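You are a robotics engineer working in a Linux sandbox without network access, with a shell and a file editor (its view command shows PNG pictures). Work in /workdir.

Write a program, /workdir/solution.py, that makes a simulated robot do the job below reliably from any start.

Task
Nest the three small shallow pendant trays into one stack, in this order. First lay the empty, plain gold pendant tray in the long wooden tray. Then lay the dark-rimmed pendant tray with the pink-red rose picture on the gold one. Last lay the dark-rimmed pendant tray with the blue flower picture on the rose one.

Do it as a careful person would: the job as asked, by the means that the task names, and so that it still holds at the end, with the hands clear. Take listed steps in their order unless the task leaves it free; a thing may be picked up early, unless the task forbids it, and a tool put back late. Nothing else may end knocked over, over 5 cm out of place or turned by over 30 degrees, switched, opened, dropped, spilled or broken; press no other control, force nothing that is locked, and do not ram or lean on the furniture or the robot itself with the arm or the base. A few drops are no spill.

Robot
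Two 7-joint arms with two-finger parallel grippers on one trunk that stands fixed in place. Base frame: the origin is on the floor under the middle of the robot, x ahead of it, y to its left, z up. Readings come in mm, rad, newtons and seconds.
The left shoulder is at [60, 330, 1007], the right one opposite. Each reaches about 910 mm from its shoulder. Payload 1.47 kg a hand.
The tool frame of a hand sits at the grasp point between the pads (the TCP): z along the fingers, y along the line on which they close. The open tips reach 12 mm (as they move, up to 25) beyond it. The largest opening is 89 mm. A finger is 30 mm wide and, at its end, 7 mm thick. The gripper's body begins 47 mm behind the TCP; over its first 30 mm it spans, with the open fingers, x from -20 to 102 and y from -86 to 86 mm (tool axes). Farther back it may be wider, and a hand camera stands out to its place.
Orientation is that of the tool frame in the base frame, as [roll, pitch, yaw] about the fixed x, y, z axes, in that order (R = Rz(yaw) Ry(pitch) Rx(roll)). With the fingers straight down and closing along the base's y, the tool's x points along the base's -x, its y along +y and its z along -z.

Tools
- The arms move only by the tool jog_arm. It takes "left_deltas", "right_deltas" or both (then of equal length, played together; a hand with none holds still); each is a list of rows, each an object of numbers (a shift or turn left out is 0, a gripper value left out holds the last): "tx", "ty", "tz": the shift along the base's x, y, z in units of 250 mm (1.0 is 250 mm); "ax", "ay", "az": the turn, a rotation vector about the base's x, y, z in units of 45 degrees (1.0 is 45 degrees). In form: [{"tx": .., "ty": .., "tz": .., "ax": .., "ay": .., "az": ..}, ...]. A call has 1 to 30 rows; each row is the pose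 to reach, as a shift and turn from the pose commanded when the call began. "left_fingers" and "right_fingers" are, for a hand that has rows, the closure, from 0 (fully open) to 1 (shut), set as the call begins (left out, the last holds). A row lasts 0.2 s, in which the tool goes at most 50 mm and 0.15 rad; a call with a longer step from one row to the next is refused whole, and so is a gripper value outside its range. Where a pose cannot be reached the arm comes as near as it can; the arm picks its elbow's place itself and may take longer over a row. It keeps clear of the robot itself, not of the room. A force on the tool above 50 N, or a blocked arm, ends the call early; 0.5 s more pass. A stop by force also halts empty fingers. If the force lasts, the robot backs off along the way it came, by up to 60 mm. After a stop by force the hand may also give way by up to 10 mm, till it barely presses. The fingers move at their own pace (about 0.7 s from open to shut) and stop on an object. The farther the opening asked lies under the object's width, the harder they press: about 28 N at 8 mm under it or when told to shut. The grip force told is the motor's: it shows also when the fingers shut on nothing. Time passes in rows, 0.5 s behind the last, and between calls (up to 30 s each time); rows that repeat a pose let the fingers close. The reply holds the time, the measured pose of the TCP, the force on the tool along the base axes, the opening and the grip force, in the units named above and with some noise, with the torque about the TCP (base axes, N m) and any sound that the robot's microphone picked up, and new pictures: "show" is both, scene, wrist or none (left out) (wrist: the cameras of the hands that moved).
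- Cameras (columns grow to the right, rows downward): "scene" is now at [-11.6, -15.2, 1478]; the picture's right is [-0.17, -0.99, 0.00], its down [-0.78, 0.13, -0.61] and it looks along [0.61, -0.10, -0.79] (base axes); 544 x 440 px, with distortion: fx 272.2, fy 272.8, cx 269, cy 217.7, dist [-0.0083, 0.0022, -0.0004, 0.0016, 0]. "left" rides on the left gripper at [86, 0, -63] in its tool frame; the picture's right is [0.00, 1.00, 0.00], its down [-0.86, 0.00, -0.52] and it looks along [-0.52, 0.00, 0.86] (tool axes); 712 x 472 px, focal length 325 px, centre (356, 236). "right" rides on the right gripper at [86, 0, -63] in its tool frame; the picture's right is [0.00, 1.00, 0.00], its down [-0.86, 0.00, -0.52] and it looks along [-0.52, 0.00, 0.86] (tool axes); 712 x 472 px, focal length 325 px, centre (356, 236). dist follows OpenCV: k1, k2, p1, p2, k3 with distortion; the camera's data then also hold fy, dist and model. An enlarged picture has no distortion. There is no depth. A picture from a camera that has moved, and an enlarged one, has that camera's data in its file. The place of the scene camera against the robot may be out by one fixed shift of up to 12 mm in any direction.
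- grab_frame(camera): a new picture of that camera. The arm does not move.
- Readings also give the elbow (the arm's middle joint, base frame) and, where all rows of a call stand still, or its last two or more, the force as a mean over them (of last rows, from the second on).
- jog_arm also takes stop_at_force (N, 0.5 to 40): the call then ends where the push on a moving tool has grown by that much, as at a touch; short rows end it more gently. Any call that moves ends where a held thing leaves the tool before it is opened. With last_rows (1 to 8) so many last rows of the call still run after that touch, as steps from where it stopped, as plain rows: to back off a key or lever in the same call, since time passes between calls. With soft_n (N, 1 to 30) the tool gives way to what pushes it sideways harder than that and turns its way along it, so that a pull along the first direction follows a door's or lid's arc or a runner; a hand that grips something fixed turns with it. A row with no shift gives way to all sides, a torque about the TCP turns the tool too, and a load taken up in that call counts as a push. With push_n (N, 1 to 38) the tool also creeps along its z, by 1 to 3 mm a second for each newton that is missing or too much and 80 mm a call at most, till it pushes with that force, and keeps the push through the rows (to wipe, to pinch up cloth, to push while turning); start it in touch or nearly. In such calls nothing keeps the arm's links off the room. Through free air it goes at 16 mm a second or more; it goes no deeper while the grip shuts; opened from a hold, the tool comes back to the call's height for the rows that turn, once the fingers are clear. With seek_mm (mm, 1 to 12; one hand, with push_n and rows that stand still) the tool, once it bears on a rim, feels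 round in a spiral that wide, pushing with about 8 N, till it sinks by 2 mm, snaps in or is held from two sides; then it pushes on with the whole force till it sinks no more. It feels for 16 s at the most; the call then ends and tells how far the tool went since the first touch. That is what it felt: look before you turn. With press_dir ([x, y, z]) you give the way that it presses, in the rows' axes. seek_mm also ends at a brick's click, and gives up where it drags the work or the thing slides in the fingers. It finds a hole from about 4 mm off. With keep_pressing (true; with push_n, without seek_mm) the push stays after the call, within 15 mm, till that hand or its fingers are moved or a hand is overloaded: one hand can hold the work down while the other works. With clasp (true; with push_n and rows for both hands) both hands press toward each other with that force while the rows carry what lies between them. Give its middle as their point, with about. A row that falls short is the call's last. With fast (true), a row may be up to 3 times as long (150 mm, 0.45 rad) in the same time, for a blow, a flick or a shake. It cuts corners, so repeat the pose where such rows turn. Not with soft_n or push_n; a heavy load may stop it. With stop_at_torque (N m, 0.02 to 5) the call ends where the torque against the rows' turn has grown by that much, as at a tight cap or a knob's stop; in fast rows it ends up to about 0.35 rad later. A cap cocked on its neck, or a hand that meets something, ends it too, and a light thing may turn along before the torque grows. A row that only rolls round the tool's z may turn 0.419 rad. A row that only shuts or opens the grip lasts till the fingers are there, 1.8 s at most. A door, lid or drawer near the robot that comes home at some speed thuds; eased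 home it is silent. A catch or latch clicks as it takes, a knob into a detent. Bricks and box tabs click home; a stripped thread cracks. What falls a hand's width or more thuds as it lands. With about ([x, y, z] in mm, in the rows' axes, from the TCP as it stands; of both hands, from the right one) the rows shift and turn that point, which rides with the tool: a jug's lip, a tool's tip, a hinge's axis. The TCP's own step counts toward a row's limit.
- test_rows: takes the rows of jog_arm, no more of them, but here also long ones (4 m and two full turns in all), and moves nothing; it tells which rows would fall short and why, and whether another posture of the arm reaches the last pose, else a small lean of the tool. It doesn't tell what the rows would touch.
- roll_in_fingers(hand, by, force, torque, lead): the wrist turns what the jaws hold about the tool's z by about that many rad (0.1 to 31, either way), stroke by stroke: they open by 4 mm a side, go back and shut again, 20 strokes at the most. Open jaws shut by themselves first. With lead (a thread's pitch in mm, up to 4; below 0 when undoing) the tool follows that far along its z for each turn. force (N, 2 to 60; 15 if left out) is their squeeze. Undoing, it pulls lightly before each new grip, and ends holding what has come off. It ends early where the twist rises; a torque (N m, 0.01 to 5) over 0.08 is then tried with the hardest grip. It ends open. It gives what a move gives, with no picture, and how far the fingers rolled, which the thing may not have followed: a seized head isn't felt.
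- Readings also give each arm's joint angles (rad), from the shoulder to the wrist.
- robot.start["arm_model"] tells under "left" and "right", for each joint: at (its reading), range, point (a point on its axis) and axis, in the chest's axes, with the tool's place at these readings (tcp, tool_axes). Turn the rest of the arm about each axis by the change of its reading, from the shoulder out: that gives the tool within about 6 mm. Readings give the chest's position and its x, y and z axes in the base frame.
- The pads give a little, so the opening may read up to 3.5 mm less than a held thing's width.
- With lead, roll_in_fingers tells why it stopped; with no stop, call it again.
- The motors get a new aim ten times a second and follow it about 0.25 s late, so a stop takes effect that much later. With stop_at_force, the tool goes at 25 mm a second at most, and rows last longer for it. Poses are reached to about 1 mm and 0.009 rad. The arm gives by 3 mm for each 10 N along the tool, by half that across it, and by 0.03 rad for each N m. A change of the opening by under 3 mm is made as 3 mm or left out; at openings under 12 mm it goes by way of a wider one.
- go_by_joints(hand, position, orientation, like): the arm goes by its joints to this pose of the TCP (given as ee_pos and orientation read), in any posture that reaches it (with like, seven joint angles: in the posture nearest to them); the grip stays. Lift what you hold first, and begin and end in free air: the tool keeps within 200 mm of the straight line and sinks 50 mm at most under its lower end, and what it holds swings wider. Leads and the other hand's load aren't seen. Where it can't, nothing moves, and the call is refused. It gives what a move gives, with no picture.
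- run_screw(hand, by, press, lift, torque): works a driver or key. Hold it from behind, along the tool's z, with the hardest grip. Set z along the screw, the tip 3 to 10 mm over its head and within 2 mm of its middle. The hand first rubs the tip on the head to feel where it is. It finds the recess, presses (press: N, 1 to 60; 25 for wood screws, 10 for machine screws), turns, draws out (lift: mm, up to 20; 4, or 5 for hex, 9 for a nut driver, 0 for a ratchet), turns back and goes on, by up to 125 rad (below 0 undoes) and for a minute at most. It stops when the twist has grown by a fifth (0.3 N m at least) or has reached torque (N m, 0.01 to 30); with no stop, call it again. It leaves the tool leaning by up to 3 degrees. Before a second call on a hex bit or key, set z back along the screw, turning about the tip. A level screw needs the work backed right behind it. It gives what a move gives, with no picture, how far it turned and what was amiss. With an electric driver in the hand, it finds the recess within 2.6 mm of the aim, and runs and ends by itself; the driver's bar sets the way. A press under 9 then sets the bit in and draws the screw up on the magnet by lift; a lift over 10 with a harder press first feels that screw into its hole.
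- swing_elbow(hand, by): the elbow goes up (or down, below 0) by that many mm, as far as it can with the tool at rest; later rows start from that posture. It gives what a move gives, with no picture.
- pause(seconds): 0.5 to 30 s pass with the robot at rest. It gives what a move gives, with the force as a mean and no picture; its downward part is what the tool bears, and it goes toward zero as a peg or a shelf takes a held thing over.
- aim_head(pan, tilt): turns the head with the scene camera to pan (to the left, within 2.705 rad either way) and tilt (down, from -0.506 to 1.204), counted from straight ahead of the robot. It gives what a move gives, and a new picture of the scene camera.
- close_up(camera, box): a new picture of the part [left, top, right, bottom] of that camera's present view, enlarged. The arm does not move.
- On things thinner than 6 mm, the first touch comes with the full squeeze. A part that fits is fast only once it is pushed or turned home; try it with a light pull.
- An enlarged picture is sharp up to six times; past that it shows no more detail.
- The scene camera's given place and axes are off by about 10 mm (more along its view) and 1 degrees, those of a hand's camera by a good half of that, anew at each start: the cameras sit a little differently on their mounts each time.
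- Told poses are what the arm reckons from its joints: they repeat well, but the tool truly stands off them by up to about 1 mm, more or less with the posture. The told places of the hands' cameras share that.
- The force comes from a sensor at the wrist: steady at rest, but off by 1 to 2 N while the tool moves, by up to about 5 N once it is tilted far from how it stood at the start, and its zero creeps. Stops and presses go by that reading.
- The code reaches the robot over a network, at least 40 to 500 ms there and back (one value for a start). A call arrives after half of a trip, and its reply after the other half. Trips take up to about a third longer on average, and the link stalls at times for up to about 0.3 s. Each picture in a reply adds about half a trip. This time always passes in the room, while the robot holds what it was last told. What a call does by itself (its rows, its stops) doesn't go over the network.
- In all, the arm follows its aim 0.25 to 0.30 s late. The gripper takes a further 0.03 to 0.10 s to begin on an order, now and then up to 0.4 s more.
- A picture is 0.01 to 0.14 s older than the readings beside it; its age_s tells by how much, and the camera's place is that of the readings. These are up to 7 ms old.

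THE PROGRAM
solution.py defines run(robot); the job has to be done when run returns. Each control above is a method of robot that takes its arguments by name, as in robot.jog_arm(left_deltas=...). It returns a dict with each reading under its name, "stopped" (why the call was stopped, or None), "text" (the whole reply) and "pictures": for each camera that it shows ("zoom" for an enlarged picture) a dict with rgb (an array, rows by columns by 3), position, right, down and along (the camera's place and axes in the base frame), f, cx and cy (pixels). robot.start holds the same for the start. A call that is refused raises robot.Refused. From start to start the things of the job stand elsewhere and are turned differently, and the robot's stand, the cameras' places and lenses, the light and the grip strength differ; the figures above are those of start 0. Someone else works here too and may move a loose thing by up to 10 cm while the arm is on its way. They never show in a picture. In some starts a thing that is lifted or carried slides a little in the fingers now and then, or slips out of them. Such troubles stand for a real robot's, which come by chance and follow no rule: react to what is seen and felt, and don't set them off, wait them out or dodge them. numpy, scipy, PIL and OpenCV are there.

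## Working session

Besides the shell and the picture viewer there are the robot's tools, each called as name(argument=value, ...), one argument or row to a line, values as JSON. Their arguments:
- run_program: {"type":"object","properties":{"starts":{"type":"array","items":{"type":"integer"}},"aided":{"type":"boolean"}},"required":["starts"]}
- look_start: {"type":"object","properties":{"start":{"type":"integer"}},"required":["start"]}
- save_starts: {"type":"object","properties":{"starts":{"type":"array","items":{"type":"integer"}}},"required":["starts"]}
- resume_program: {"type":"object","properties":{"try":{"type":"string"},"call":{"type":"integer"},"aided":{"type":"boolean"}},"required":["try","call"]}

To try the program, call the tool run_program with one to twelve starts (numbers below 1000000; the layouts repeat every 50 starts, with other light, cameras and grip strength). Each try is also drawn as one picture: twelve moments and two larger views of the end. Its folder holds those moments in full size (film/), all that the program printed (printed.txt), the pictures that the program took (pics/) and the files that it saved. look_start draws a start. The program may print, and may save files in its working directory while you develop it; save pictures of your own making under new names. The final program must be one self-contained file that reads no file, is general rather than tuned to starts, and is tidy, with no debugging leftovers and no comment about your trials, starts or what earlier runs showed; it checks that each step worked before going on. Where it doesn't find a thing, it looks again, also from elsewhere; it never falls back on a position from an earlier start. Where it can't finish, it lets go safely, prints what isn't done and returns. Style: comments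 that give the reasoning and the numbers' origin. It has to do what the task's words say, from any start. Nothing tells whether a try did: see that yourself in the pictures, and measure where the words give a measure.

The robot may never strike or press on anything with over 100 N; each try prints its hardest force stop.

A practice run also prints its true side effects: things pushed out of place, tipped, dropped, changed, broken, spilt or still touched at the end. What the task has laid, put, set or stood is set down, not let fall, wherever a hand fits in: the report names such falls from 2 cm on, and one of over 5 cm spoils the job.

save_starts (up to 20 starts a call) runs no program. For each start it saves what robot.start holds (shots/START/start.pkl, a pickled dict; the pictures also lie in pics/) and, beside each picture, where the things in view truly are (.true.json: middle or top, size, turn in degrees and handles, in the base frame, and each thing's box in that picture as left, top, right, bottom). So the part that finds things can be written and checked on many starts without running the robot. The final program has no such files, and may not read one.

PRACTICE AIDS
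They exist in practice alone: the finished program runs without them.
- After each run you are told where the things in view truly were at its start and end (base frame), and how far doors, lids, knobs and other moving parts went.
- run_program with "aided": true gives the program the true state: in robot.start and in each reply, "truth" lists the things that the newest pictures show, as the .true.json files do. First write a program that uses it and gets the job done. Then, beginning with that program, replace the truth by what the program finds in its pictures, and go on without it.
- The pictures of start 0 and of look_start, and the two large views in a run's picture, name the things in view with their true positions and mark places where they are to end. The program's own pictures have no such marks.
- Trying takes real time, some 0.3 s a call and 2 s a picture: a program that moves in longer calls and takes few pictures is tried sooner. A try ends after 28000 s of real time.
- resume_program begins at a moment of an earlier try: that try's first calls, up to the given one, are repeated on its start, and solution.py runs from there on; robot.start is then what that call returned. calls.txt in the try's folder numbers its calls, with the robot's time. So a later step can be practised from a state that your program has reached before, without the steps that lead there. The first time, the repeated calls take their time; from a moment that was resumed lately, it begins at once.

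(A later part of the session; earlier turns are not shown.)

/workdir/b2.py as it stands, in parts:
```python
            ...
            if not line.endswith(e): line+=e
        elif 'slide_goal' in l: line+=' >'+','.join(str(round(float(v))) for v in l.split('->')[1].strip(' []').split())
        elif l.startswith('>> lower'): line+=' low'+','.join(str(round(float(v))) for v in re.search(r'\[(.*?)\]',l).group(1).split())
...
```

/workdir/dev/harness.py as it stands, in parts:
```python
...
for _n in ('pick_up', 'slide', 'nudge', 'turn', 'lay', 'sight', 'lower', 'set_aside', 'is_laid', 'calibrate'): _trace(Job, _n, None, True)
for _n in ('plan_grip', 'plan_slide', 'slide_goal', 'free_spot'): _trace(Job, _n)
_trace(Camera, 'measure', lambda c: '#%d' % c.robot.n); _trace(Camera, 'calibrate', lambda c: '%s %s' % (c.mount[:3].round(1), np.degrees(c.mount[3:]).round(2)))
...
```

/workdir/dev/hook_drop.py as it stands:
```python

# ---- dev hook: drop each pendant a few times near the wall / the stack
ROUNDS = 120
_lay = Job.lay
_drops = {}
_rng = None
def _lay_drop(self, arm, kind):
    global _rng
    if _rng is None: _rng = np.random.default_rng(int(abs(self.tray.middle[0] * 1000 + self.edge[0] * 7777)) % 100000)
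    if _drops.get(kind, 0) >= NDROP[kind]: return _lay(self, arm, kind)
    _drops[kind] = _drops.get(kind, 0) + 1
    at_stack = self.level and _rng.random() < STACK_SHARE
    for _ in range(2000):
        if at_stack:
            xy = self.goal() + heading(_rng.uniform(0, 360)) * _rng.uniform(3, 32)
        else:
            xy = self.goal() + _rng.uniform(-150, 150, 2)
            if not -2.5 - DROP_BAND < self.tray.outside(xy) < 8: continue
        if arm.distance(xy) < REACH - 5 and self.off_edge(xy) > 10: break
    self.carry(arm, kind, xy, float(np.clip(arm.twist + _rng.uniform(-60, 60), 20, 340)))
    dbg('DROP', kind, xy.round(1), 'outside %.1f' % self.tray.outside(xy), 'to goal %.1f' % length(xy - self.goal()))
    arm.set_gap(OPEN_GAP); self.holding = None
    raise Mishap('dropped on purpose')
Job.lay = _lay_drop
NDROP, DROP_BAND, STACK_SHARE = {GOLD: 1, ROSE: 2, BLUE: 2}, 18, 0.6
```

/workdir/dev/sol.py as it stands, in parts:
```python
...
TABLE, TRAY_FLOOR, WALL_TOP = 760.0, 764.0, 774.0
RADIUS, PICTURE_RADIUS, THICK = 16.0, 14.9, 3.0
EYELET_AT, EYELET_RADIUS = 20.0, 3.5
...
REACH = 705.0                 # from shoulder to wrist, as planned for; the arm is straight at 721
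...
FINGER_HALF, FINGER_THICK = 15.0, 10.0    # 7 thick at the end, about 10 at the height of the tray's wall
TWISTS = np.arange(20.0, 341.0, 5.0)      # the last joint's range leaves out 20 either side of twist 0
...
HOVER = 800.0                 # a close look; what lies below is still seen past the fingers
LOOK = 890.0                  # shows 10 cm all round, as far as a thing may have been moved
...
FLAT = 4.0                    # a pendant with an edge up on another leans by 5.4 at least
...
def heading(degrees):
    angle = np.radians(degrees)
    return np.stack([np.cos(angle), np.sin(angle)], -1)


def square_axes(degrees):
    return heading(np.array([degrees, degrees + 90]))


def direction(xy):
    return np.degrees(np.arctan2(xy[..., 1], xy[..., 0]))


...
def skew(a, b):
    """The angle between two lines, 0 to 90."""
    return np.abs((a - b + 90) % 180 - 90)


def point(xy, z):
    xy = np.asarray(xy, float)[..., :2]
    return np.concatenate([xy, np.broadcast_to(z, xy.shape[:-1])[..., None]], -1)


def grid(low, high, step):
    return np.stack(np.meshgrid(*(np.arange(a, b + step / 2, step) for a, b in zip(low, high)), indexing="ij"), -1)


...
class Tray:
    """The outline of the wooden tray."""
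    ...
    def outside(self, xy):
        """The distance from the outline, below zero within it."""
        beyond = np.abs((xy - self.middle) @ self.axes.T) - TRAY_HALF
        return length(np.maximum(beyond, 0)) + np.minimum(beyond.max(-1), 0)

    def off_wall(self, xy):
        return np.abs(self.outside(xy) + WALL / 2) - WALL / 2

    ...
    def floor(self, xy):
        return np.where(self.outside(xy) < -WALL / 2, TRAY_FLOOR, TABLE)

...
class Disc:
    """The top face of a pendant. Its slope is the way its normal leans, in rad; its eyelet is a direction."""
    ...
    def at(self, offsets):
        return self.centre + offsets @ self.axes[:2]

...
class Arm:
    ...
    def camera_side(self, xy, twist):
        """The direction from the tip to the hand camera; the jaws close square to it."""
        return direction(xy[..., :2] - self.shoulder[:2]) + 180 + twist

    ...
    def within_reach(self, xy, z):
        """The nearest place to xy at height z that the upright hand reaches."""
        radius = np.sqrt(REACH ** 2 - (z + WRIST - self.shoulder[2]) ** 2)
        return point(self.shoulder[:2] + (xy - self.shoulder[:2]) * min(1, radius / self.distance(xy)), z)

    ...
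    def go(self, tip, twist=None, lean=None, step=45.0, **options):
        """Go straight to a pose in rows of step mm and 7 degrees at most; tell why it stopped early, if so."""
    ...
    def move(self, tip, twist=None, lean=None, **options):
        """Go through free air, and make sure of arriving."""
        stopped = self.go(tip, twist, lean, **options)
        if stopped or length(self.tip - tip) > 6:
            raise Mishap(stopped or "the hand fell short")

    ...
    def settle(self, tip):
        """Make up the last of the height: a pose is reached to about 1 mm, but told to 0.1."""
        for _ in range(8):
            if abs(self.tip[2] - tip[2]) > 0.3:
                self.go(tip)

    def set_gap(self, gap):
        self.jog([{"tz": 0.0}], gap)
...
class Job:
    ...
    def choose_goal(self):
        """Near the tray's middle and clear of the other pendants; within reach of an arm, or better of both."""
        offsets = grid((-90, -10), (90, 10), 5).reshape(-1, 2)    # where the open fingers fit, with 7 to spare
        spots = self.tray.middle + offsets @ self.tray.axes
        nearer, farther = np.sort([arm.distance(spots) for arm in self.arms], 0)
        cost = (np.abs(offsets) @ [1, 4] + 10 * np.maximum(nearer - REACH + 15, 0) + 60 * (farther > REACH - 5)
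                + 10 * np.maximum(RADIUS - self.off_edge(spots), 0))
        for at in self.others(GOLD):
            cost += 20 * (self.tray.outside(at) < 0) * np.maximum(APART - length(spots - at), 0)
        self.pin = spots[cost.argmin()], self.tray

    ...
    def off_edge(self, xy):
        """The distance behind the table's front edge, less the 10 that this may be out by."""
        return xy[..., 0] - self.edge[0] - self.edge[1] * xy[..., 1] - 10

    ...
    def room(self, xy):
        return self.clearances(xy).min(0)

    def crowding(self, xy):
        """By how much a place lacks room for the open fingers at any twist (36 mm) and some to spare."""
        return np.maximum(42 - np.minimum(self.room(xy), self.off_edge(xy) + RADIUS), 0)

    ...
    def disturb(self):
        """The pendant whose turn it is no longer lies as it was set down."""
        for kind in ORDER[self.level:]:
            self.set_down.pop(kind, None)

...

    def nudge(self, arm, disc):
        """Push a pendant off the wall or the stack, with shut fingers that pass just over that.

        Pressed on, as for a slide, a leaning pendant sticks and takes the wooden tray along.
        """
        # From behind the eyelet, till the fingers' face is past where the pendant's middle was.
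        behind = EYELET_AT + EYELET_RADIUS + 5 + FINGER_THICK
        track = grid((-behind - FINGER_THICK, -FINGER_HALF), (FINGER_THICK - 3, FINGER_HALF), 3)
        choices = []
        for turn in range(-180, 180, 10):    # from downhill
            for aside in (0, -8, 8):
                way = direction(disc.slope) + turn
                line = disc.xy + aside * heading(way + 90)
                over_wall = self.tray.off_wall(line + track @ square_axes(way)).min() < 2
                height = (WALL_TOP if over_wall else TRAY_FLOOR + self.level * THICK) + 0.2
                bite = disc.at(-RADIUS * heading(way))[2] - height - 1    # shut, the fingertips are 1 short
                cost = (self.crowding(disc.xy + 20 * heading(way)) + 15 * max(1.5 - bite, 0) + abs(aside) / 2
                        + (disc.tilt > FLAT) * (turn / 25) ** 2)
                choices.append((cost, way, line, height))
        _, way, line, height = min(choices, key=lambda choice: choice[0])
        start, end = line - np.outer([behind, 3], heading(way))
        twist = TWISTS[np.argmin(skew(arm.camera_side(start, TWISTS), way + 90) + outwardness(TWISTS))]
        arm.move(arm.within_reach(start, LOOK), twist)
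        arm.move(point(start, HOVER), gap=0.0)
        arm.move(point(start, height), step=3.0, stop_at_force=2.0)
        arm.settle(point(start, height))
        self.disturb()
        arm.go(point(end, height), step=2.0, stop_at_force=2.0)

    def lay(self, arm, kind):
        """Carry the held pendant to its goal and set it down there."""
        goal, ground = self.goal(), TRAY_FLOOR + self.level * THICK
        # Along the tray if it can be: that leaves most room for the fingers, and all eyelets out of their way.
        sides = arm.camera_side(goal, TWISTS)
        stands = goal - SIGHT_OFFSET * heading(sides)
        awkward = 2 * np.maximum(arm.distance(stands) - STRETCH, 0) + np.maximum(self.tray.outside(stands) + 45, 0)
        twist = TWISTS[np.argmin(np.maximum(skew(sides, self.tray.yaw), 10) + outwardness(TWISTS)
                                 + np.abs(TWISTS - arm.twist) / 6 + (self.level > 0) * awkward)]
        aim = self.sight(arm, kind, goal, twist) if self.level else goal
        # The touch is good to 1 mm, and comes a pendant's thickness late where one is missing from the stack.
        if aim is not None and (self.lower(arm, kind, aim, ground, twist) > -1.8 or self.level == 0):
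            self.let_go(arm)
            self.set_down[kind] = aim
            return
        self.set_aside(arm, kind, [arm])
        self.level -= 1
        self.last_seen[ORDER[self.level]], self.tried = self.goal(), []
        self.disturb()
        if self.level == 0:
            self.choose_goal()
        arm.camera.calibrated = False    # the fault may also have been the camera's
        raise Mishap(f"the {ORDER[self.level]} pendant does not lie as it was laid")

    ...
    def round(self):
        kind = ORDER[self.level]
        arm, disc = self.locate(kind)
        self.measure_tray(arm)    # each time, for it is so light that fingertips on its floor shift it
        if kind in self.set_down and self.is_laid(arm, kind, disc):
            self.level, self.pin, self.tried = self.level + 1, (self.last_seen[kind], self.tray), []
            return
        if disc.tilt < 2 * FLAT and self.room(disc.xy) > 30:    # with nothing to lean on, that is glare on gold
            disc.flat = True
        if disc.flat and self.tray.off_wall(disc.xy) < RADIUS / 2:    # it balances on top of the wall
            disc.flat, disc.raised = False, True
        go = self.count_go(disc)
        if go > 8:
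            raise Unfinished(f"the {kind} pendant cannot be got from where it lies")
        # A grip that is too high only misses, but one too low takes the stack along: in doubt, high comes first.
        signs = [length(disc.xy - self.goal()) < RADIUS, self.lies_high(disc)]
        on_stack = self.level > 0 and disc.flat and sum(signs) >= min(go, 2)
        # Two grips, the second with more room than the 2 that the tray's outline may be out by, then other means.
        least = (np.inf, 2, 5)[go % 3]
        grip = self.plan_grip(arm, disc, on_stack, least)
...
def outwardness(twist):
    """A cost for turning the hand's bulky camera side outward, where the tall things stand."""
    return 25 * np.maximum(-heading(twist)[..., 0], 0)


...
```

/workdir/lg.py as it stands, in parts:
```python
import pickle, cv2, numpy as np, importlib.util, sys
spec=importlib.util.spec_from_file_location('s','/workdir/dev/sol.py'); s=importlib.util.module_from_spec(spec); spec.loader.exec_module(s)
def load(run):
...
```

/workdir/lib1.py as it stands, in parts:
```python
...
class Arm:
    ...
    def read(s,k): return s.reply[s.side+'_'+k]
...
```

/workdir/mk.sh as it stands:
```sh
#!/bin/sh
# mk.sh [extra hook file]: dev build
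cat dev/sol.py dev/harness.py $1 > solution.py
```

```bash
cd /workdir && python - <<'E'
s=open('dev/sol.py').read()
old=s[s.index("    def nudge(self, arm, disc):"):s.index("    def lay(self, arm, kind):")]
new='''    def plan_nudge(self, disc):
        """The push that best brings a pendant clear of wall and stack, as the tip's start and end."""
        choices = []
        for way, aside, push in grid((0, -12, 10), (350, 12, 28), (10, 6, 6)).reshape(-1, 3):
            axes = square_axes(way)
            rear = max(RADIUS, EYELET_RADIUS - EYELET_AT * heading(disc.eyelet) @ axes[0])
            # The fingers come down 4 behind the pendant; their face, 7 ahead of the tip, then does the pushing.
            start, end = np.array([[-rear - 4 - FINGER_THICK, aside], [push - RADIUS - 7, aside]])
            track = disc.xy + grid(start - [FINGER_THICK, FINGER_HALF], end + [FINGER_THICK, FINGER_HALF], 3) @ axes
            # They stay on the ground if they can, else just over what is in the way; shut, they are 1 short.
            height = self.tray.floor(track).max() + 0.5
            if self.tray.off_wall(track).min() < 2:
                height = WALL_TOP + 0.2
            elif self.room(track).min() < 0:
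                height += max(self.level, 1) * THICK
            bite = disc.at(-RADIUS * axes[0])[2] - height - 1
            # Pushed into the wall, a pendant takes the light wooden tray along.
            place = disc.xy + push * axes[0]
            lacks = np.maximum([3 - bite, RADIUS + 2 - self.tray.off_wall(place), RADIUS + 1 - self.room(place)], 0)
            cost = lacks @ [8, 6, 4] + self.crowding(place) / 2 + abs(aside) / 3
            choices.append((cost, point(disc.xy + [start, end] @ axes, height)))
        return min(choices, key=lambda choice: choice[0])[1]

    def nudge(self, arm, disc):
        """Push a pendant off the wall or the stack. Pressed on, as for a slide, it would stick there."""
        start, end = self.plan_nudge(disc)
        sides = arm.camera_side(start, TWISTS)
        twist = TWISTS[np.argmin(3 * skew(sides, direction(end - start) + 90) + outwardness(TWISTS))]
        arm.move(arm.within_reach(start[:2], LOOK), twist)
        arm.move(point(start, HOVER), gap=0.0)
        arm.move(start, step=3.0, stop_at_force=2.0)
        arm.settle(start)
        self.disturb()
        arm.go(end, step=2.0, stop_at_force=2.0)

'''
s=s.replace(old,new)
s=s.replace('''def grid(low, high, step):
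    return np.stack(np.meshgrid(*(np.arange(a, b + step / 2, step) for a, b in zip(low, high)), indexing="ij"), -1)''','''def grid(low, high, step):
    ticks = (np.arange(a, b + by / 2, by) for a, b, by in np.broadcast(low, high, step))
    return np.stack(np.meshgrid(*ticks, indexing="ij"), -1)''')
s=s.replace('''                self.go(tip)

    def set_gap''','''                self.go((tip + self.tip) / 2)    # by halves, as so short a step tends to overshoot

    def set_gap''')
s=s.replace('''        cost = (np.abs(offsets) @ [1, 4] + 10 * np.maximum(nearer - REACH + 15, 0) + 60 * (farther > REACH - 5)
                + 10 * np.maximum(RADIUS - self.off_edge(spots), 0))''','''        # Beyond 60, a pendant that falls behind the stack would be cornered.
        cost = (np.abs(offsets) @ [1, 4] + 2 * np.maximum(np.abs(offsets[:, 0]) - 60, 0) + 60 * (farther > REACH - 5)
                + 10 * np.maximum([nearer - REACH + 5, RADIUS - self.off_edge(spots)], 0).sum(0))''')
s=s.replace('''        if disc.tilt < 2 * FLAT and self.room(disc.xy) > 30:    # with nothing to lean on, that is glare on gold
            disc.flat = True
''','''        if disc.tilt < 2 * FLAT and self.room(disc.xy) > 30:    # with nothing to lean on, that is glare on gold
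            disc.flat = True
            if abs(disc.top - self.tray.floor(disc.xy) - THICK) > THICK:    # and its height is known
                arm.camera.calibrated = False
''')
open('dev/sol.py','w').write(s)
E
sed -i "s/'plan_grip', 'plan_slide',/'plan_grip', 'plan_nudge', 'plan_slide',/" dev/harness.py
cat > simnudge.py <<'E'
import importlib.util, numpy as np, time, cv2
spec=importlib.util.spec_from_file_location('s','dev/sol.py'); s=importlib.util.module_from_spec(spec); spec.loader.exec_module(s)
rng=np.random.default_rng(1); ims=[]
for i in range(24):
    j=s.Job.__new__(s.Job); j.tray=s.Tray((600,0),0); j.edge=np.array([300.,0]); j.obstacles=[]; j.level=int(rng.integers(1,3))
    g=np.array([600+rng.choice([0,0,30,60,90]),rng.choice([0,0,-10,10])]); j.pin=g,j.tray
    a=rng.uniform(0,360); 
    if i<18:
        d=rng.uniform(17,31); xy=g+d*s.heading(a); t=np.arcsin(j.level*3/d)
        if j.tray.outside(xy)>-21: xy=g+17*s.heading(a)
        disc=s.Disc(s.point(xy,767+16*np.sin(t)),t*s.heading(a))
    else:
        side=rng.choice([-1,1]); xy=np.array([g[0]+rng.uniform(-60,40),side*rng.uniform(38,46)]); t=np.radians(22); a=-90*side
        disc=s.Disc(s.point(xy,767+16*np.sin(t)),t*s.heading(a))
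    disc.eyelet=a+rng.choice([-1,1])*rng.uniform(50,130)
    t0=time.time(); st,en=j.plan_nudge(disc); dt=time.time()-t0
    im=np.full((260,380,3),255,np.uint8); P=lambda p:(int((p[0]-g[0])*2+190),int(p[1]*2+130))
    cv2.rectangle(im,P((465,-55)),P((735,55)),(0,80,160),1); cv2.rectangle(im,P((470,-50)),P((730,50)),(0,80,160),1)
    cv2.circle(im,P(g),32,(0,180,200),2); cv2.circle(im,P(xy),32,(200,0,0),2); cv2.circle(im,P(xy+20*s.heading(disc.eyelet)),7,(200,0,0),1)
    ax=s.square_axes(s.direction(en-st))
    for p,c in ((st,(0,0,0)),(en,(0,0,255))): cv2.polylines(im,[np.array([P(p[:2]+np.array(q)@ax) for q in ((-7,-15),(7,-15),(7,15),(-7,15))])],True,c,1)
    cv2.putText(im,'L%d t%.0f h%.1f %.1fs'%(j.level,disc.tilt,st[2],dt),(3,14),0,.5,(0,0,0),1); ims.append(im)
cv2.imwrite('/tmp/n.png',np.vstack([np.hstack(ims[i:i+4]) for i in range(0,24,4)]))
E
python simnudge.py
```

```text
(no output)
```

View /tmp/n.png

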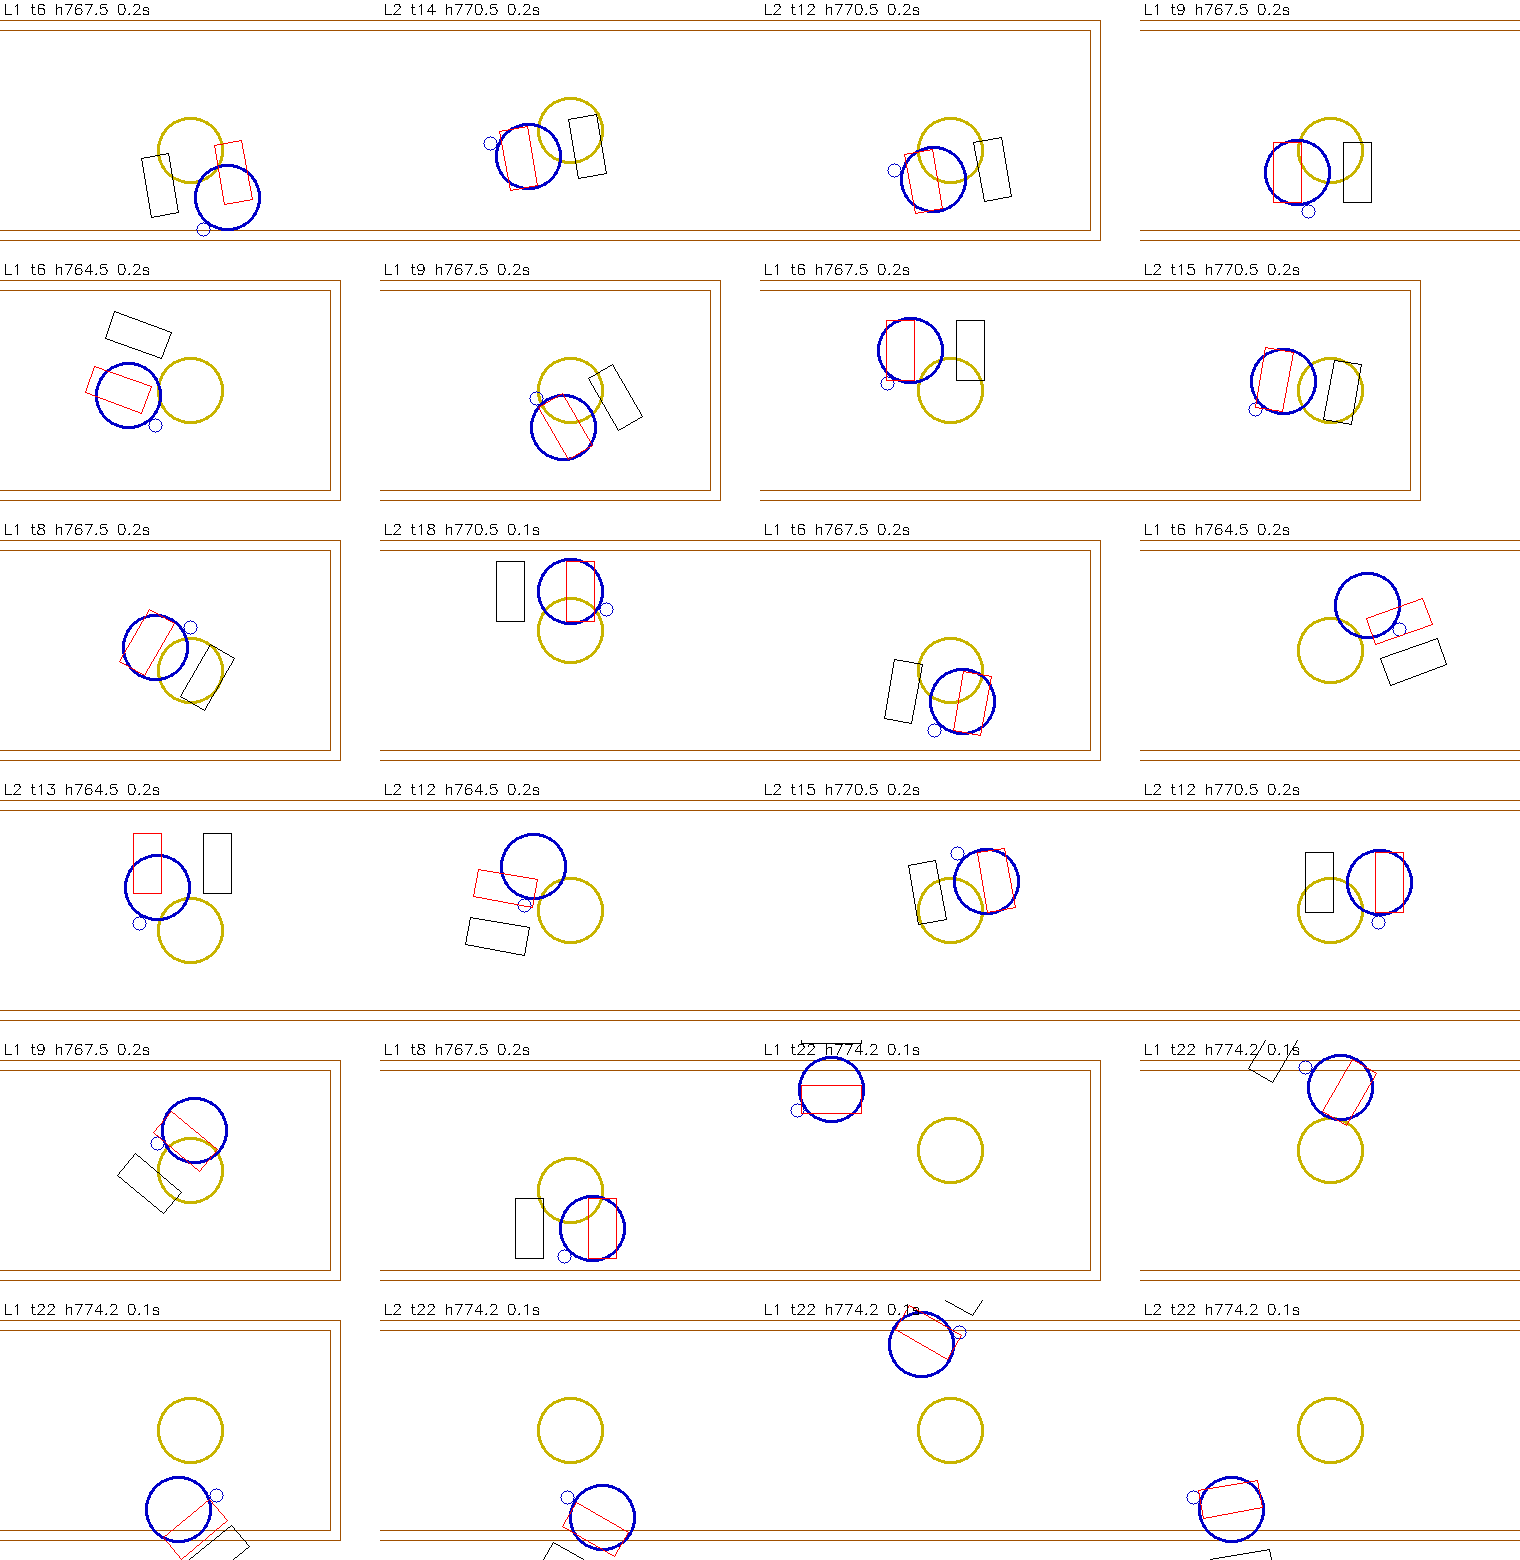

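```bash
cd /workdir && python - <<'E'
s=open('dev/sol.py').read()
s=s.replace("cost = lacks @ [8, 6, 4] + self.crowding(place) / 2 + abs(aside) / 3","cost = lacks @ [8, 6, 4] + 2 * height + self.crowding(place) / 2 + abs(aside) / 3")
open('dev/sol.py','w').write(s)
s=open('dev/hook_drop.py').read()
s=s.replace("_rng.uniform(3, 32)","_rng.uniform(8, 30)").replace("18, 0.6","18, 0.7")
open('dev/hook_drop.py','w').write(s)
s=open('b2.py').read()
s=s.replace("        elif 'slide_goal' in l","        elif 'plan_nudge' in l: line+=' h'+re.findall(r'[\\d.]+',l)[-1]\n        elif 'slide_goal' in l")
open('b2.py','w').write(s)
E
./mk.sh dev/hook_drop.py
```

```text
(no output)
```

run_program(
  starts=[114,117,100,101,102,104,105,106,109,113,116,119],
  aided=true,
)

```text
start 114: the program ran to its end; ended at 752 s after 524 calls; force stops 0; side effects: none; picture: runs/025_start114/film.png
truly, at the start (base frame, mm): empty pendant tray middle [606.0, -24.0, 761.0], turned 140.0 degrees; work tray top [739.0, 61.0, 764.0], turned -87.0 degrees; rose pendant middle [644.0, 180.0, 761.0], turned 5.0 degrees; bluebell pendant middle [603.0, -195.0, 761.0], turned 19.0 degrees; wooden work tray middle [739.0, 61.0, 767.0], turned -87.0 degrees
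truly, at the end (base frame, mm): empty pendant tray middle [724.0, 125.0, 765.0], turned 158.0 degrees; work tray top [737.0, 73.0, 764.0], turned -87.0 degrees; rose pendant middle [707.0, 106.0, 767.0], turned 8.0 degrees; bluebell pendant middle [603.0, -195.0, 761.0], turned 19.0 degrees
truly, parts that move: punch drawer slides from 0 (shut) to 135 (open) mm: 0 at the start, 0 to 0 on the way, 0 at the end; punch lever turns from -18 (shut) to 8 (open) degrees: -18 at the start, -18 to -18 on the way, -18 at the end; punch ram slides from -18 (shut) to 8 (open) mm: -17.6 at the start, -17.6 to -17.6 on the way, -17.6 at the end
Looking again: dropped on purpose
Looking again: the fingers did not come down beside the pendant
Looking again: dropped on purpose
Looking again: the rose pendant is not in the fingers
Looking again: the rose pendant is not in the fingers
Looking again: the rose pendant is not in the fingers
Looking again: the rose pendant is not in the fingers
Looking again: dropped on purpose
Not finished, as the rose pendant cannot be got from where it lies. Still to be laid: rose, blue flower.

start 117: the program ran to its end; ended at 775 s after 459 calls; force stops 0; side effects: none; picture: runs/025_start117/film.png
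truly, at the start (base frame, mm): empty pendant tray middle [656.0, -163.0, 761.0], turned 148.0 degrees; work tray top [633.0, 43.0, 764.0], turned -74.0 degrees; rose pendant middle [492.0, 425.0, 761.0], turned 55.0 degrees; bluebell pendant middle [619.0, -344.0, 761.0], turned -124.0 degrees; wooden work tray middle [633.0, 43.0, 767.0], turned -74.0 degrees; navy backing disc middle [812.0, -91.0, 761.0], turned -90.0 degrees; flat glue brush middle [808.0, -285.0, 764.0], turned 73.0 degrees; ochre-inked charm middle [811.0, 47.0, 764.0], turned -52.0 degrees; ink-stained scrap paper middle [853.0, -35.0, 760.0], its own corners [[780.0, 48.0, 760.0], [779.0, -118.0, 763.0], [925.0, -119.0, 760.0], [926.0, 47.0, 763.0]], 100% lying open
truly, at the end (base frame, mm): empty pendant tray middle [647.0, 39.0, 765.0], turned -162.0 degrees; work tray top [647.0, 40.0, 764.0], turned -77.0 degrees; rose pendant middle [647.0, 37.0, 768.0], turned 7.0 degrees; bluebell pendant middle [678.0, 52.0, 767.0], turned -48.0 degrees; kraft price tag middle [752.0, 710.0, 760.0], turned -90.0 degrees; kraft price tag middle [755.0, 795.0, 760.0], turned -90.0 degrees; heat tool switch middle [830.0, -555.0, 814.0], slid to 0.0 (shut 0.0, open 10.0); plywood round middle [810.0, 590.0, 761.0], turned -50.0 degrees
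truly, parts that move: heat tool switch slides from 0 (shut) to 10 (open) mm: 0 at the start, 0 to 0 on the way, 0 at the end; punch drawer slides from 0 (shut) to 135 (open) mm: 0 at the start, 0 to 0 on the way, 0 at the end; punch lever turns from -18 (shut) to 8 (open) degrees: -18 at the start, -18 to -18 on the way, -18 at the end; punch ram slides from -18 (shut) to 8 (open) mm: -17.6 at the start, -17.6 to -17.6 on the way, -17.6 at the end
Looking again: the gold pendant is not in the fingers
Looking again: dropped on purpose
Looking again: dropped on purpose
Looking again: the rose pendant is not in the fingers
Looking again: dropped on purpose
Looking again: dropped on purpose
Looking again: stopped in row 13 (left hand): the force on the tool changed by as much as was asked; the commanded pose now lies on the row's line, as far along as the tool got
Not finished, as the blue flower pendant cannot be got from where it lies. Still to be laid: blue flower.

start 100: the program ran to its end; ended at 524 s after 322 calls; force stops 0; side effects: none; picture: runs/025_start100/film.png
truly, at the start (base frame, mm): empty pendant tray middle [608.0, -322.0, 761.0], turned 146.0 degrees; work tray top [633.0, 7.0, 764.0], turned 138.0 degrees; rose pendant middle [774.0, 250.0, 761.0], turned -66.0 degrees; bluebell pendant middle [711.0, -235.0, 761.0], turned -145.0 degrees; wooden work tray middle [633.0, 7.0, 767.0], turned 138.0 degrees
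truly, at the end (base frame, mm): empty pendant tray middle [640.0, -1.0, 765.0], turned 94.0 degrees; work tray top [638.0, -2.0, 764.0], turned 139.0 degrees; rose pendant middle [644.0, 3.0, 768.0], turned 27.0 degrees; bluebell pendant middle [647.0, -5.0, 771.0], turned -154.0 degrees; kraft price tag middle [802.0, 710.0, 760.0], turned -90.0 degrees
truly, parts that move: punch drawer slides from 0 (shut) to 135 (open) mm: 0 at the start, 0 to 0 on the way, 0 at the end; punch lever turns from -18 (shut) to 8 (open) degrees: -18 at the start, -18 to -18 on the way, -18 at the end; punch ram slides from -18 (shut) to 8 (open) mm: -17.6 at the start, -17.6 to -17.6 on the way, -17.6 at the end
Looking again: dropped on purpose
Looking again: dropped on purpose
Looking again: dropped on purpose
Looking again: stopped in row 9 (left hand): the force on the tool changed by as much as was asked; the commanded pose now lies on the row's line, as far along as the tool got
Looking again: dropped on purpose
Looking again: dropped on purpose
The three pendant trays are nested in the wooden tray.

start 101: the program ran to its end; ended at 793 s after 508 calls; force stops 0; side effects: none; picture: runs/025_start101/film.png
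truly, at the start (base frame, mm): empty pendant tray middle [717.0, -260.0, 761.0], turned -11.0 degrees; work tray top [709.0, 223.0, 764.0], turned 1.0 degrees; rose pendant middle [600.0, 420.0, 761.0], turned -161.0 degrees; bluebell pendant middle [629.0, -319.0, 761.0], turned -154.0 degrees; wooden work tray middle [709.0, 223.0, 767.0], turned 1.0 degrees
truly, at the end (base frame, mm): empty pendant tray middle [720.0, 217.0, 765.0], turned 63.0 degrees; work tray top [714.0, 217.0, 764.0], turned -2.0 degrees; rose pendant middle [719.0, 214.0, 768.0], turned 92.0 degrees; bluebell pendant middle [727.0, 217.0, 771.0], turned -53.0 degrees; kraft price tag middle [752.0, 710.0, 760.0], turned -90.0 degrees; kraft price tag middle [755.0, 795.0, 760.0], turned -90.0 degrees; heat tool switch middle [830.0, -555.0, 814.0], slid to 0.0 (shut 0.0, open 10.0); plywood round middle [810.0, 590.0, 761.0], turned -50.0 degrees
truly, parts that move: heat tool switch slides from 0 (shut) to 10 (open) mm: 0 at the start, 0 to 0 on the way, 0 at the end; punch lever turns from -18 (shut) to 8 (open) degrees: -18 at the start, -18 to -18 on the way, -18 at the end; punch drawer slides from 0 (shut) to 135 (open) mm: 0 at the start, 0 to 0 on the way, 0 at the end; punch ram slides from -18 (shut) to 8 (open) mm: -17.6 at the start, -17.6 to -17.6 on the way, -17.6 at the end
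Looking again: the gold pendant is not in the fingers
Looking again: dropped on purpose
Looking again: dropped on purpose
Looking again: the rose pendant is not in the fingers
Looking again: dropped on purpose
Looking again: dropped on purpose
Looking again: the rose pendant does not lie as it was laid
Looking again: the blue flower pendant is not in the fingers
The three pendant trays are nested in the wooden tray.

start 102: the program ran to its end; ended at 512 s after 359 calls; force stops 0; side effects: none; picture: runs/025_start102/film.png
truly, at the start (base frame, mm): empty pendant tray middle [562.0, -82.0, 761.0], turned 167.0 degrees; work tray top [703.0, 70.0, 764.0], turned -100.0 degrees; rose pendant middle [766.0, 389.0, 761.0], turned 40.0 degrees; bluebell pendant middle [729.0, -193.0, 761.0], turned -53.0 degrees; wooden work tray middle [703.0, 70.0, 767.0], turned -100.0 degrees; flat glue brush middle [858.0, -235.0, 764.0], turned 73.0 degrees; felt-faced presser middle [930.0, -285.0, 792.0], turned -90.0 degrees; ochre-inked charm middle [861.0, 97.0, 764.0], turned -52.0 degrees; craft heat tool middle [880.0, -481.0, 786.0], turned -90.0 degrees; lid middle [975.0, -205.0, 830.0], turned -90.0 degrees; punch lever middle [923.0, 435.0, 870.0], turned to -18.0 degrees (shut -18.0, open 8.0); navy backing disc middle [862.0, -41.0, 761.0], turned -90.0 degrees; punch drawer middle [882.0, 435.0, 770.0], slid to 0.0 (shut 0.0, open 135.0); decoupage glue jar middle [975.0, -205.0, 796.0], turned -90.0 degrees; finished flower charm middle [943.0, 171.0, 764.0], turned -62.0 degrees
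truly, at the end (base frame, mm): empty pendant tray middle [715.0, 65.0, 765.0], turned -176.0 degrees; work tray top [714.0, 67.0, 764.0], turned -101.0 degrees; rose pendant middle [716.0, 73.0, 768.0], turned -14.0 degrees; bluebell pendant middle [714.0, 73.0, 771.0], turned 14.0 degrees; kraft price tag middle [802.0, 760.0, 760.0], turned -90.0 degrees
truly, parts that move: punch lever turns from -18 (shut) to 8 (open) degrees: -18 at the start, -18 to -18 on the way, -18 at the end; punch drawer slides from 0 (shut) to 135 (open) mm: 0 at the start, 0 to 0 on the way, 0 at the end; punch ram slides from -18 (shut) to 8 (open) mm: -17.6 at the start, -17.6 to -17.6 on the way, -17.6 at the end
Looking again: dropped on purpose
Looking again: dropped on purpose
Looking again: dropped on purpose
Looking again: dropped on purpose
Looking again: dropped on purpose
The three pendant trays are nested in the wooden tray.

start 104: the program ran to its end; ended at 535 s after 402 calls; force stops 0; side effects: none; picture: runs/025_start104/film.png
truly, at the start (base frame, mm): empty pendant tray middle [599.0, -156.0, 761.0], turned 95.0 degrees; work tray top [669.0, 77.0, 764.0], turned -83.0 degrees; rose pendant middle [671.0, 490.0, 761.0], turned 97.0 degrees; bluebell pendant middle [524.0, -68.0, 761.0], turned 63.0 degrees; wooden work tray middle [669.0, 77.0, 767.0], turned -83.0 degrees; ochre-inked charm middle [811.0, 97.0, 764.0], turned -52.0 degrees
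truly, at the end (base frame, mm): empty pendant tray middle [678.0, 69.0, 765.0], turned -177.0 degrees; work tray top [682.0, 76.0, 764.0], turned -78.0 degrees; rose pendant middle [676.0, 68.0, 768.0], turned 156.0 degrees; bluebell pendant middle [678.0, 69.0, 771.0], turned 174.0 degrees; kraft price tag middle [752.0, 760.0, 760.0], turned -90.0 degrees; kraft price tag middle [755.0, 845.0, 760.0], turned -90.0 degrees; plywood round middle [810.0, 640.0, 761.0], turned -50.0 degrees; purple patterned card middle [795.0, 545.0, 760.0], turned -87.0 degrees
truly, parts that move: heat tool switch slides from 0 (shut) to 10 (open) mm: 0 at the start, 0 to 0 on the way, 0 at the end; punch drawer slides from 0 (shut) to 135 (open) mm: 0 at the start, 0 to 0 on the way, 0 at the end; punch ram slides from -18 (shut) to 8 (open) mm: -17.6 at the start, -17.6 to -17.6 on the way, -17.6 at the end; punch lever turns from -18 (shut) to 8 (open) degrees: -18 at the start, -18 to -18 on the way, -18 at the end
Looking again: the gold pendant is not in the fingers
Looking again: the gold pendant is not in the fingers
Looking again: the gold pendant is not in the fingers
Looking again: dropped on purpose
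Looking again: dropped on purpose
Looking again: the blue flower pendant is not in the fingers
Looking again: dropped on purpose
The three pendant trays are nested in the wooden tray.

start 105: the program ran to its end; ended at 489 s after 352 calls; force stops 0; side effects: none; picture: runs/025_start105/film.png
truly, at the start (base frame, mm): empty pendant tray middle [778.0, -70.0, 761.0], turned -109.0 degrees; work tray top [619.0, 67.0, 764.0], turned -91.0 degrees; rose pendant middle [736.0, 218.0, 761.0], turned 30.0 degrees; bluebell pendant middle [539.0, -286.0, 761.0], turned -18.0 degrees; wooden work tray middle [619.0, 67.0, 767.0], turned -91.0 degrees; flat glue brush middle [858.0, -285.0, 764.0], turned 73.0 degrees; felt-faced presser middle [930.0, -335.0, 792.0], turned -90.0 degrees; navy backing disc middle [862.0, -90.0, 761.0], turned -90.0 degrees
truly, at the end (base frame, mm): empty pendant tray middle [620.0, 64.0, 765.0], turned 177.0 degrees; work tray top [618.0, 64.0, 764.0], turned -92.0 degrees; rose pendant middle [621.0, 72.0, 768.0], turned -8.0 degrees; bluebell pendant middle [622.0, 71.0, 771.0], turned -1.0 degrees; kraft price tag middle [802.0, 710.0, 760.0], turned -90.0 degrees
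truly, parts that move: punch drawer slides from 0 (shut) to 135 (open) mm: 0 at the start, 0 to 0 on the way, 0 at the end; punch lever turns from -18 (shut) to 8 (open) degrees: -18 at the start, -18 to -18 on the way, -18 at the end; punch ram slides from -18 (shut) to 8 (open) mm: -17.6 at the start, -17.6 to -17.6 on the way, -17.6 at the end
Looking again: dropped on purpose
Looking again: dropped on purpose
Looking again: dropped on purpose
Looking again: dropped on purpose
Looking again: dropped on purpose
Looking again: the rose pendant does not lie as it was laid
The three pendant trays are nested in the wooden tray.

start 106: the program ran to its end; ended at 523 s after 369 calls; force stops 0; side effects: none; picture: runs/025_start106/film.png
truly, at the start (base frame, mm): empty pendant tray middle [723.0, -216.0, 761.0], turned -17.0 degrees; work tray top [623.0, 142.0, 764.0], turned 88.0 degrees; rose pendant middle [682.0, 377.0, 761.0], turned -103.0 degrees; bluebell pendant middle [725.0, -21.0, 761.0], turned -39.0 degrees; wooden work tray middle [623.0, 142.0, 767.0], turned 88.0 degrees; ochre-inked charm middle [861.0, 97.0, 764.0], turned -52.0 degrees
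truly, at the end (base frame, mm): empty pendant tray middle [648.0, 108.0, 765.0], turned 17.0 degrees; work tray top [645.0, 143.0, 764.0], turned 82.0 degrees; rose pendant middle [652.0, 101.0, 768.0], turned -145.0 degrees; bluebell pendant middle [651.0, 109.0, 771.0], turned -7.0 degrees; kraft price tag middle [802.0, 760.0, 760.0], turned -90.0 degrees
truly, parts that move: heat tool switch slides from 0 (shut) to 10 (open) mm: 0 at the start, 0 to 0 on the way, 0 at the end; punch drawer slides from 0 (shut) to 135 (open) mm: 0 at the start, 0 to 0 on the way, 0 at the end; punch lever turns from -18 (shut) to 8 (open) degrees: -18 at the start, -18 to -18 on the way, -18 at the end; punch ram slides from -18 (shut) to 8 (open) mm: -17.6 at the start, -17.6 to -17.6 on the way, -17.6 at the end
Looking again: dropped on purpose
Looking again: dropped on purpose
Looking again: dropped on purpose
Looking again: dropped on purpose
Looking again: dropped on purpose
The three pendant trays are nested in the wooden tray.

start 109: the program ran to its end; ended at 532 s after 399 calls; force stops 0; side effects: none; picture: runs/025_start109/film.png
truly, at the start (base frame, mm): empty pendant tray middle [685.0, -313.0, 761.0], turned 154.0 degrees; work tray top [576.0, 27.0, 764.0], turned 97.0 degrees; rose pendant middle [592.0, 379.0, 761.0], turned -6.0 degrees; bluebell pendant middle [615.0, -237.0, 761.0], turned -102.0 degrees; wooden work tray middle [576.0, 27.0, 767.0], turned 97.0 degrees; flat glue brush middle [808.0, -285.0, 764.0], turned 73.0 degrees; felt-faced presser middle [880.0, -335.0, 792.0], turned -90.0 degrees; lid middle [925.0, -255.0, 830.0], turned -90.0 degrees; craft heat tool middle [830.0, -530.0, 786.0], turned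 -90.0 degrees; navy backing disc middle [812.0, -90.0, 761.0], turned -90.0 degrees; decoupage glue jar middle [925.0, -255.0, 796.0], turned -90.0 degrees; ochre-inked charm middle [811.0, 47.0, 764.0], turned -52.0 degrees
truly, at the end (base frame, mm): empty pendant tray middle [586.0, 27.0, 765.0], turned -156.0 degrees; work tray top [584.0, 28.0, 764.0], turned 94.0 degrees; rose pendant middle [585.0, 35.0, 768.0], turned 0.0 degrees; bluebell pendant middle [586.0, 27.0, 771.0], turned -174.0 degrees; kraft price tag middle [752.0, 710.0, 760.0], turned -90.0 degrees; kraft price tag middle [755.0, 795.0, 760.0], turned -90.0 degrees; heat tool switch middle [830.0, -555.0, 814.0], slid to 0.0 (shut 0.0, open 10.0); plywood round middle [810.0, 590.0, 761.0], turned -50.0 degrees
truly, parts that move: heat tool switch slides from 0 (shut) to 10 (open) mm: 0 at the start, 0 to 0 on the way, 0 at the end; punch drawer slides from 0 (shut) to 135 (open) mm: 0 at the start, 0 to 0 on the way, 0 at the end; punch lever turns from -18 (shut) to 8 (open) degrees: -18 at the start, -18 to -18 on the way, -18 at the end; punch ram slides from -18 (shut) to 8 (open) mm: -17.6 at the start, -17.6 to -17.6 on the way, -17.6 at the end
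Looking again: dropped on purpose
Looking again: dropped on purpose
Looking again: dropped on purpose
Looking again: dropped on purpose
Looking again: dropped on purpose
Looking again: the blue flower pendant is not in the fingers
Looking again: the rose pendant does not lie as it was laid
The three pendant trays are nested in the wooden tray.

start 113: the program ran to its end; ended at 571 s after 395 calls; force stops 0; side effects: none; picture: runs/025_start113/film.png
truly, at the start (base frame, mm): empty pendant tray middle [624.0, -234.0, 761.0], turned 9.0 degrees; work tray top [671.0, -98.0, 764.0], turned -12.0 degrees; rose pendant middle [820.0, 143.0, 761.0], turned -129.0 degrees; bluebell pendant middle [643.0, -458.0, 761.0], turned 164.0 degrees; wooden work tray middle [671.0, -98.0, 767.0], turned -12.0 degrees
truly, at the end (base frame, mm): empty pendant tray middle [625.0, -86.0, 765.0], turned -119.0 degrees; work tray top [668.0, -96.0, 764.0], turned -12.0 degrees; rose pendant middle [626.0, -84.0, 768.0], turned -87.0 degrees; bluebell pendant middle [626.0, -85.0, 771.0], turned -99.0 degrees
truly, parts that move: punch lever turns from -18 (shut) to 8 (open) degrees: -18 at the start, -18 to -18 on the way, -18 at the end; punch drawer slides from 0 (shut) to 135 (open) mm: 0 at the start, 0 to 0 on the way, 0 at the end; punch ram slides from -18 (shut) to 8 (open) mm: -17.6 at the start, -17.6 to -17.6 on the way, -17.6 at the end
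Looking again: dropped on purpose
Looking again: the gold pendant is not in the fingers
Looking again: dropped on purpose
Looking again: dropped on purpose
Looking again: dropped on purpose
Looking again: dropped on purpose
The three pendant trays are nested in the wooden tray.

start 116: the program ran to its end; ended at 399 s after 302 calls; force stops 0; side effects: none; picture: runs/025_start116/film.png
truly, at the start (base frame, mm): empty pendant tray middle [703.0, -303.0, 761.0], turned 104.0 degrees; work tray top [685.0, -21.0, 764.0], turned 131.0 degrees; rose pendant middle [672.0, 391.0, 761.0], turned -14.0 degrees; bluebell pendant middle [789.0, -187.0, 761.0], turned 133.0 degrees; wooden work tray middle [685.0, -21.0, 767.0], turned 131.0 degrees; punch drawer middle [932.0, 385.0, 770.0], slid to 0.0 (shut 0.0, open 135.0); ochre-inked charm middle [911.0, 46.0, 764.0], turned -52.0 degrees; punch ram middle [980.0, 385.0, 834.0], slid to -17.6 (shut -18.0, open 8.0); purple patterned card middle [895.0, 495.0, 760.0], turned -87.0 degrees
truly, at the end (base frame, mm): empty pendant tray middle [664.0, 1.0, 765.0], turned -164.0 degrees; work tray top [684.0, -20.0, 764.0], turned 131.0 degrees; rose pendant middle [666.0, 1.0, 768.0], turned -139.0 degrees; bluebell pendant middle [665.0, 0.0, 771.0], turned -163.0 degrees
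truly, parts that move: punch drawer slides from 0 (shut) to 135 (open) mm: 0 at the start, 0 to 0 on the way, 0 at the end; punch ram slides from -18 (shut) to 8 (open) mm: -17.6 at the start, -17.6 to -17.6 on the way, -17.6 at the end; heat tool switch slides from 0 (shut) to 10 (open) mm: 0 at the start, 0 to 0 on the way, 0 at the end; punch lever turns from -18 (shut) to 8 (open) degrees: -18 at the start, -18 to -18 on the way, -18 at the end
Looking again: dropped on purpose
Looking again: dropped on purpose
Looking again: dropped on purpose
Looking again: dropped on purpose
Looking again: dropped on purpose
The three pendant trays are nested in the wooden tray.

start 119: the program ran to its end; ended at 889 s after 552 calls; force stops 0; side effects: none; picture: runs/025_start119/film.png
truly, at the start (base frame, mm): empty pendant tray middle [701.0, -248.0, 761.0], turned -76.0 degrees; work tray top [651.0, 120.0, 764.0], turned 71.0 degrees; rose pendant middle [730.0, 423.0, 761.0], turned 132.0 degrees; bluebell pendant middle [601.0, -153.0, 761.0], turned 123.0 degrees; wooden work tray middle [651.0, 120.0, 767.0], turned 71.0 degrees; ochre-inked charm middle [861.0, 97.0, 764.0], turned -52.0 degrees; punch lever middle [923.0, 435.0, 870.0], turned to -18.0 degrees (shut -18.0, open 8.0); punch drawer middle [882.0, 435.0, 770.0], slid to 0.0 (shut 0.0, open 135.0); finished flower charm middle [943.0, 171.0, 764.0], turned -62.0 degrees; punch ram middle [930.0, 435.0, 834.0], slid to -17.6 (shut -18.0, open 8.0); twine loop middle [964.0, 198.0, 761.0]; twine loop middle [970.0, 196.0, 761.0]; circle punch middle [910.0, 435.0, 810.0], turned -90.0 degrees; ink-stained scrap paper middle [903.0, 15.0, 760.0], its own corners [[830.0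, 98.0, 760.0], [829.0, -68.0, 763.0], [975.0, -69.0, 760.0], [976.0, 97.0, 763.0]], 100% lying open; twine knot middle [983.0, 218.0, 763.0], turned -90.0 degrees; navy backing disc middle [862.0, -41.0, 761.0], turned -90.0 degrees
truly, at the end (base frame, mm): empty pendant tray middle [654.0, 71.0, 765.0], turned -14.0 degrees; work tray top [674.0, 120.0, 764.0], turned 69.0 degrees; rose pendant middle [650.0, 65.0, 768.0], turned 115.0 degrees; bluebell pendant middle [652.0, 63.0, 771.0], turned 158.0 degrees; kraft price tag middle [802.0, 760.0, 760.0], turned -90.0 degrees
truly, parts that move: punch lever turns from -18 (shut) to 8 (open) degrees: -18 at the start, -18 to -18 on the way, -18 at the end; punch drawer slides from 0 (shut) to 135 (open) mm: 0 at the start, 0 to 0 on the way, 0 at the end; punch ram slides from -18 (shut) to 8 (open) mm: -17.6 at the start, -17.6 to -17.6 on the way, -17.6 at the end
Looking again: dropped on purpose
Looking again: dropped on purpose
Looking again: dropped on purpose
Looking again: dropped on purpose
Looking again: dropped on purpose
Looking again: the rose pendant does not lie as it was laid
Looking again: the rose pendant is not in the fingers
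The three pendant trays are nested in the wooden tray.
```

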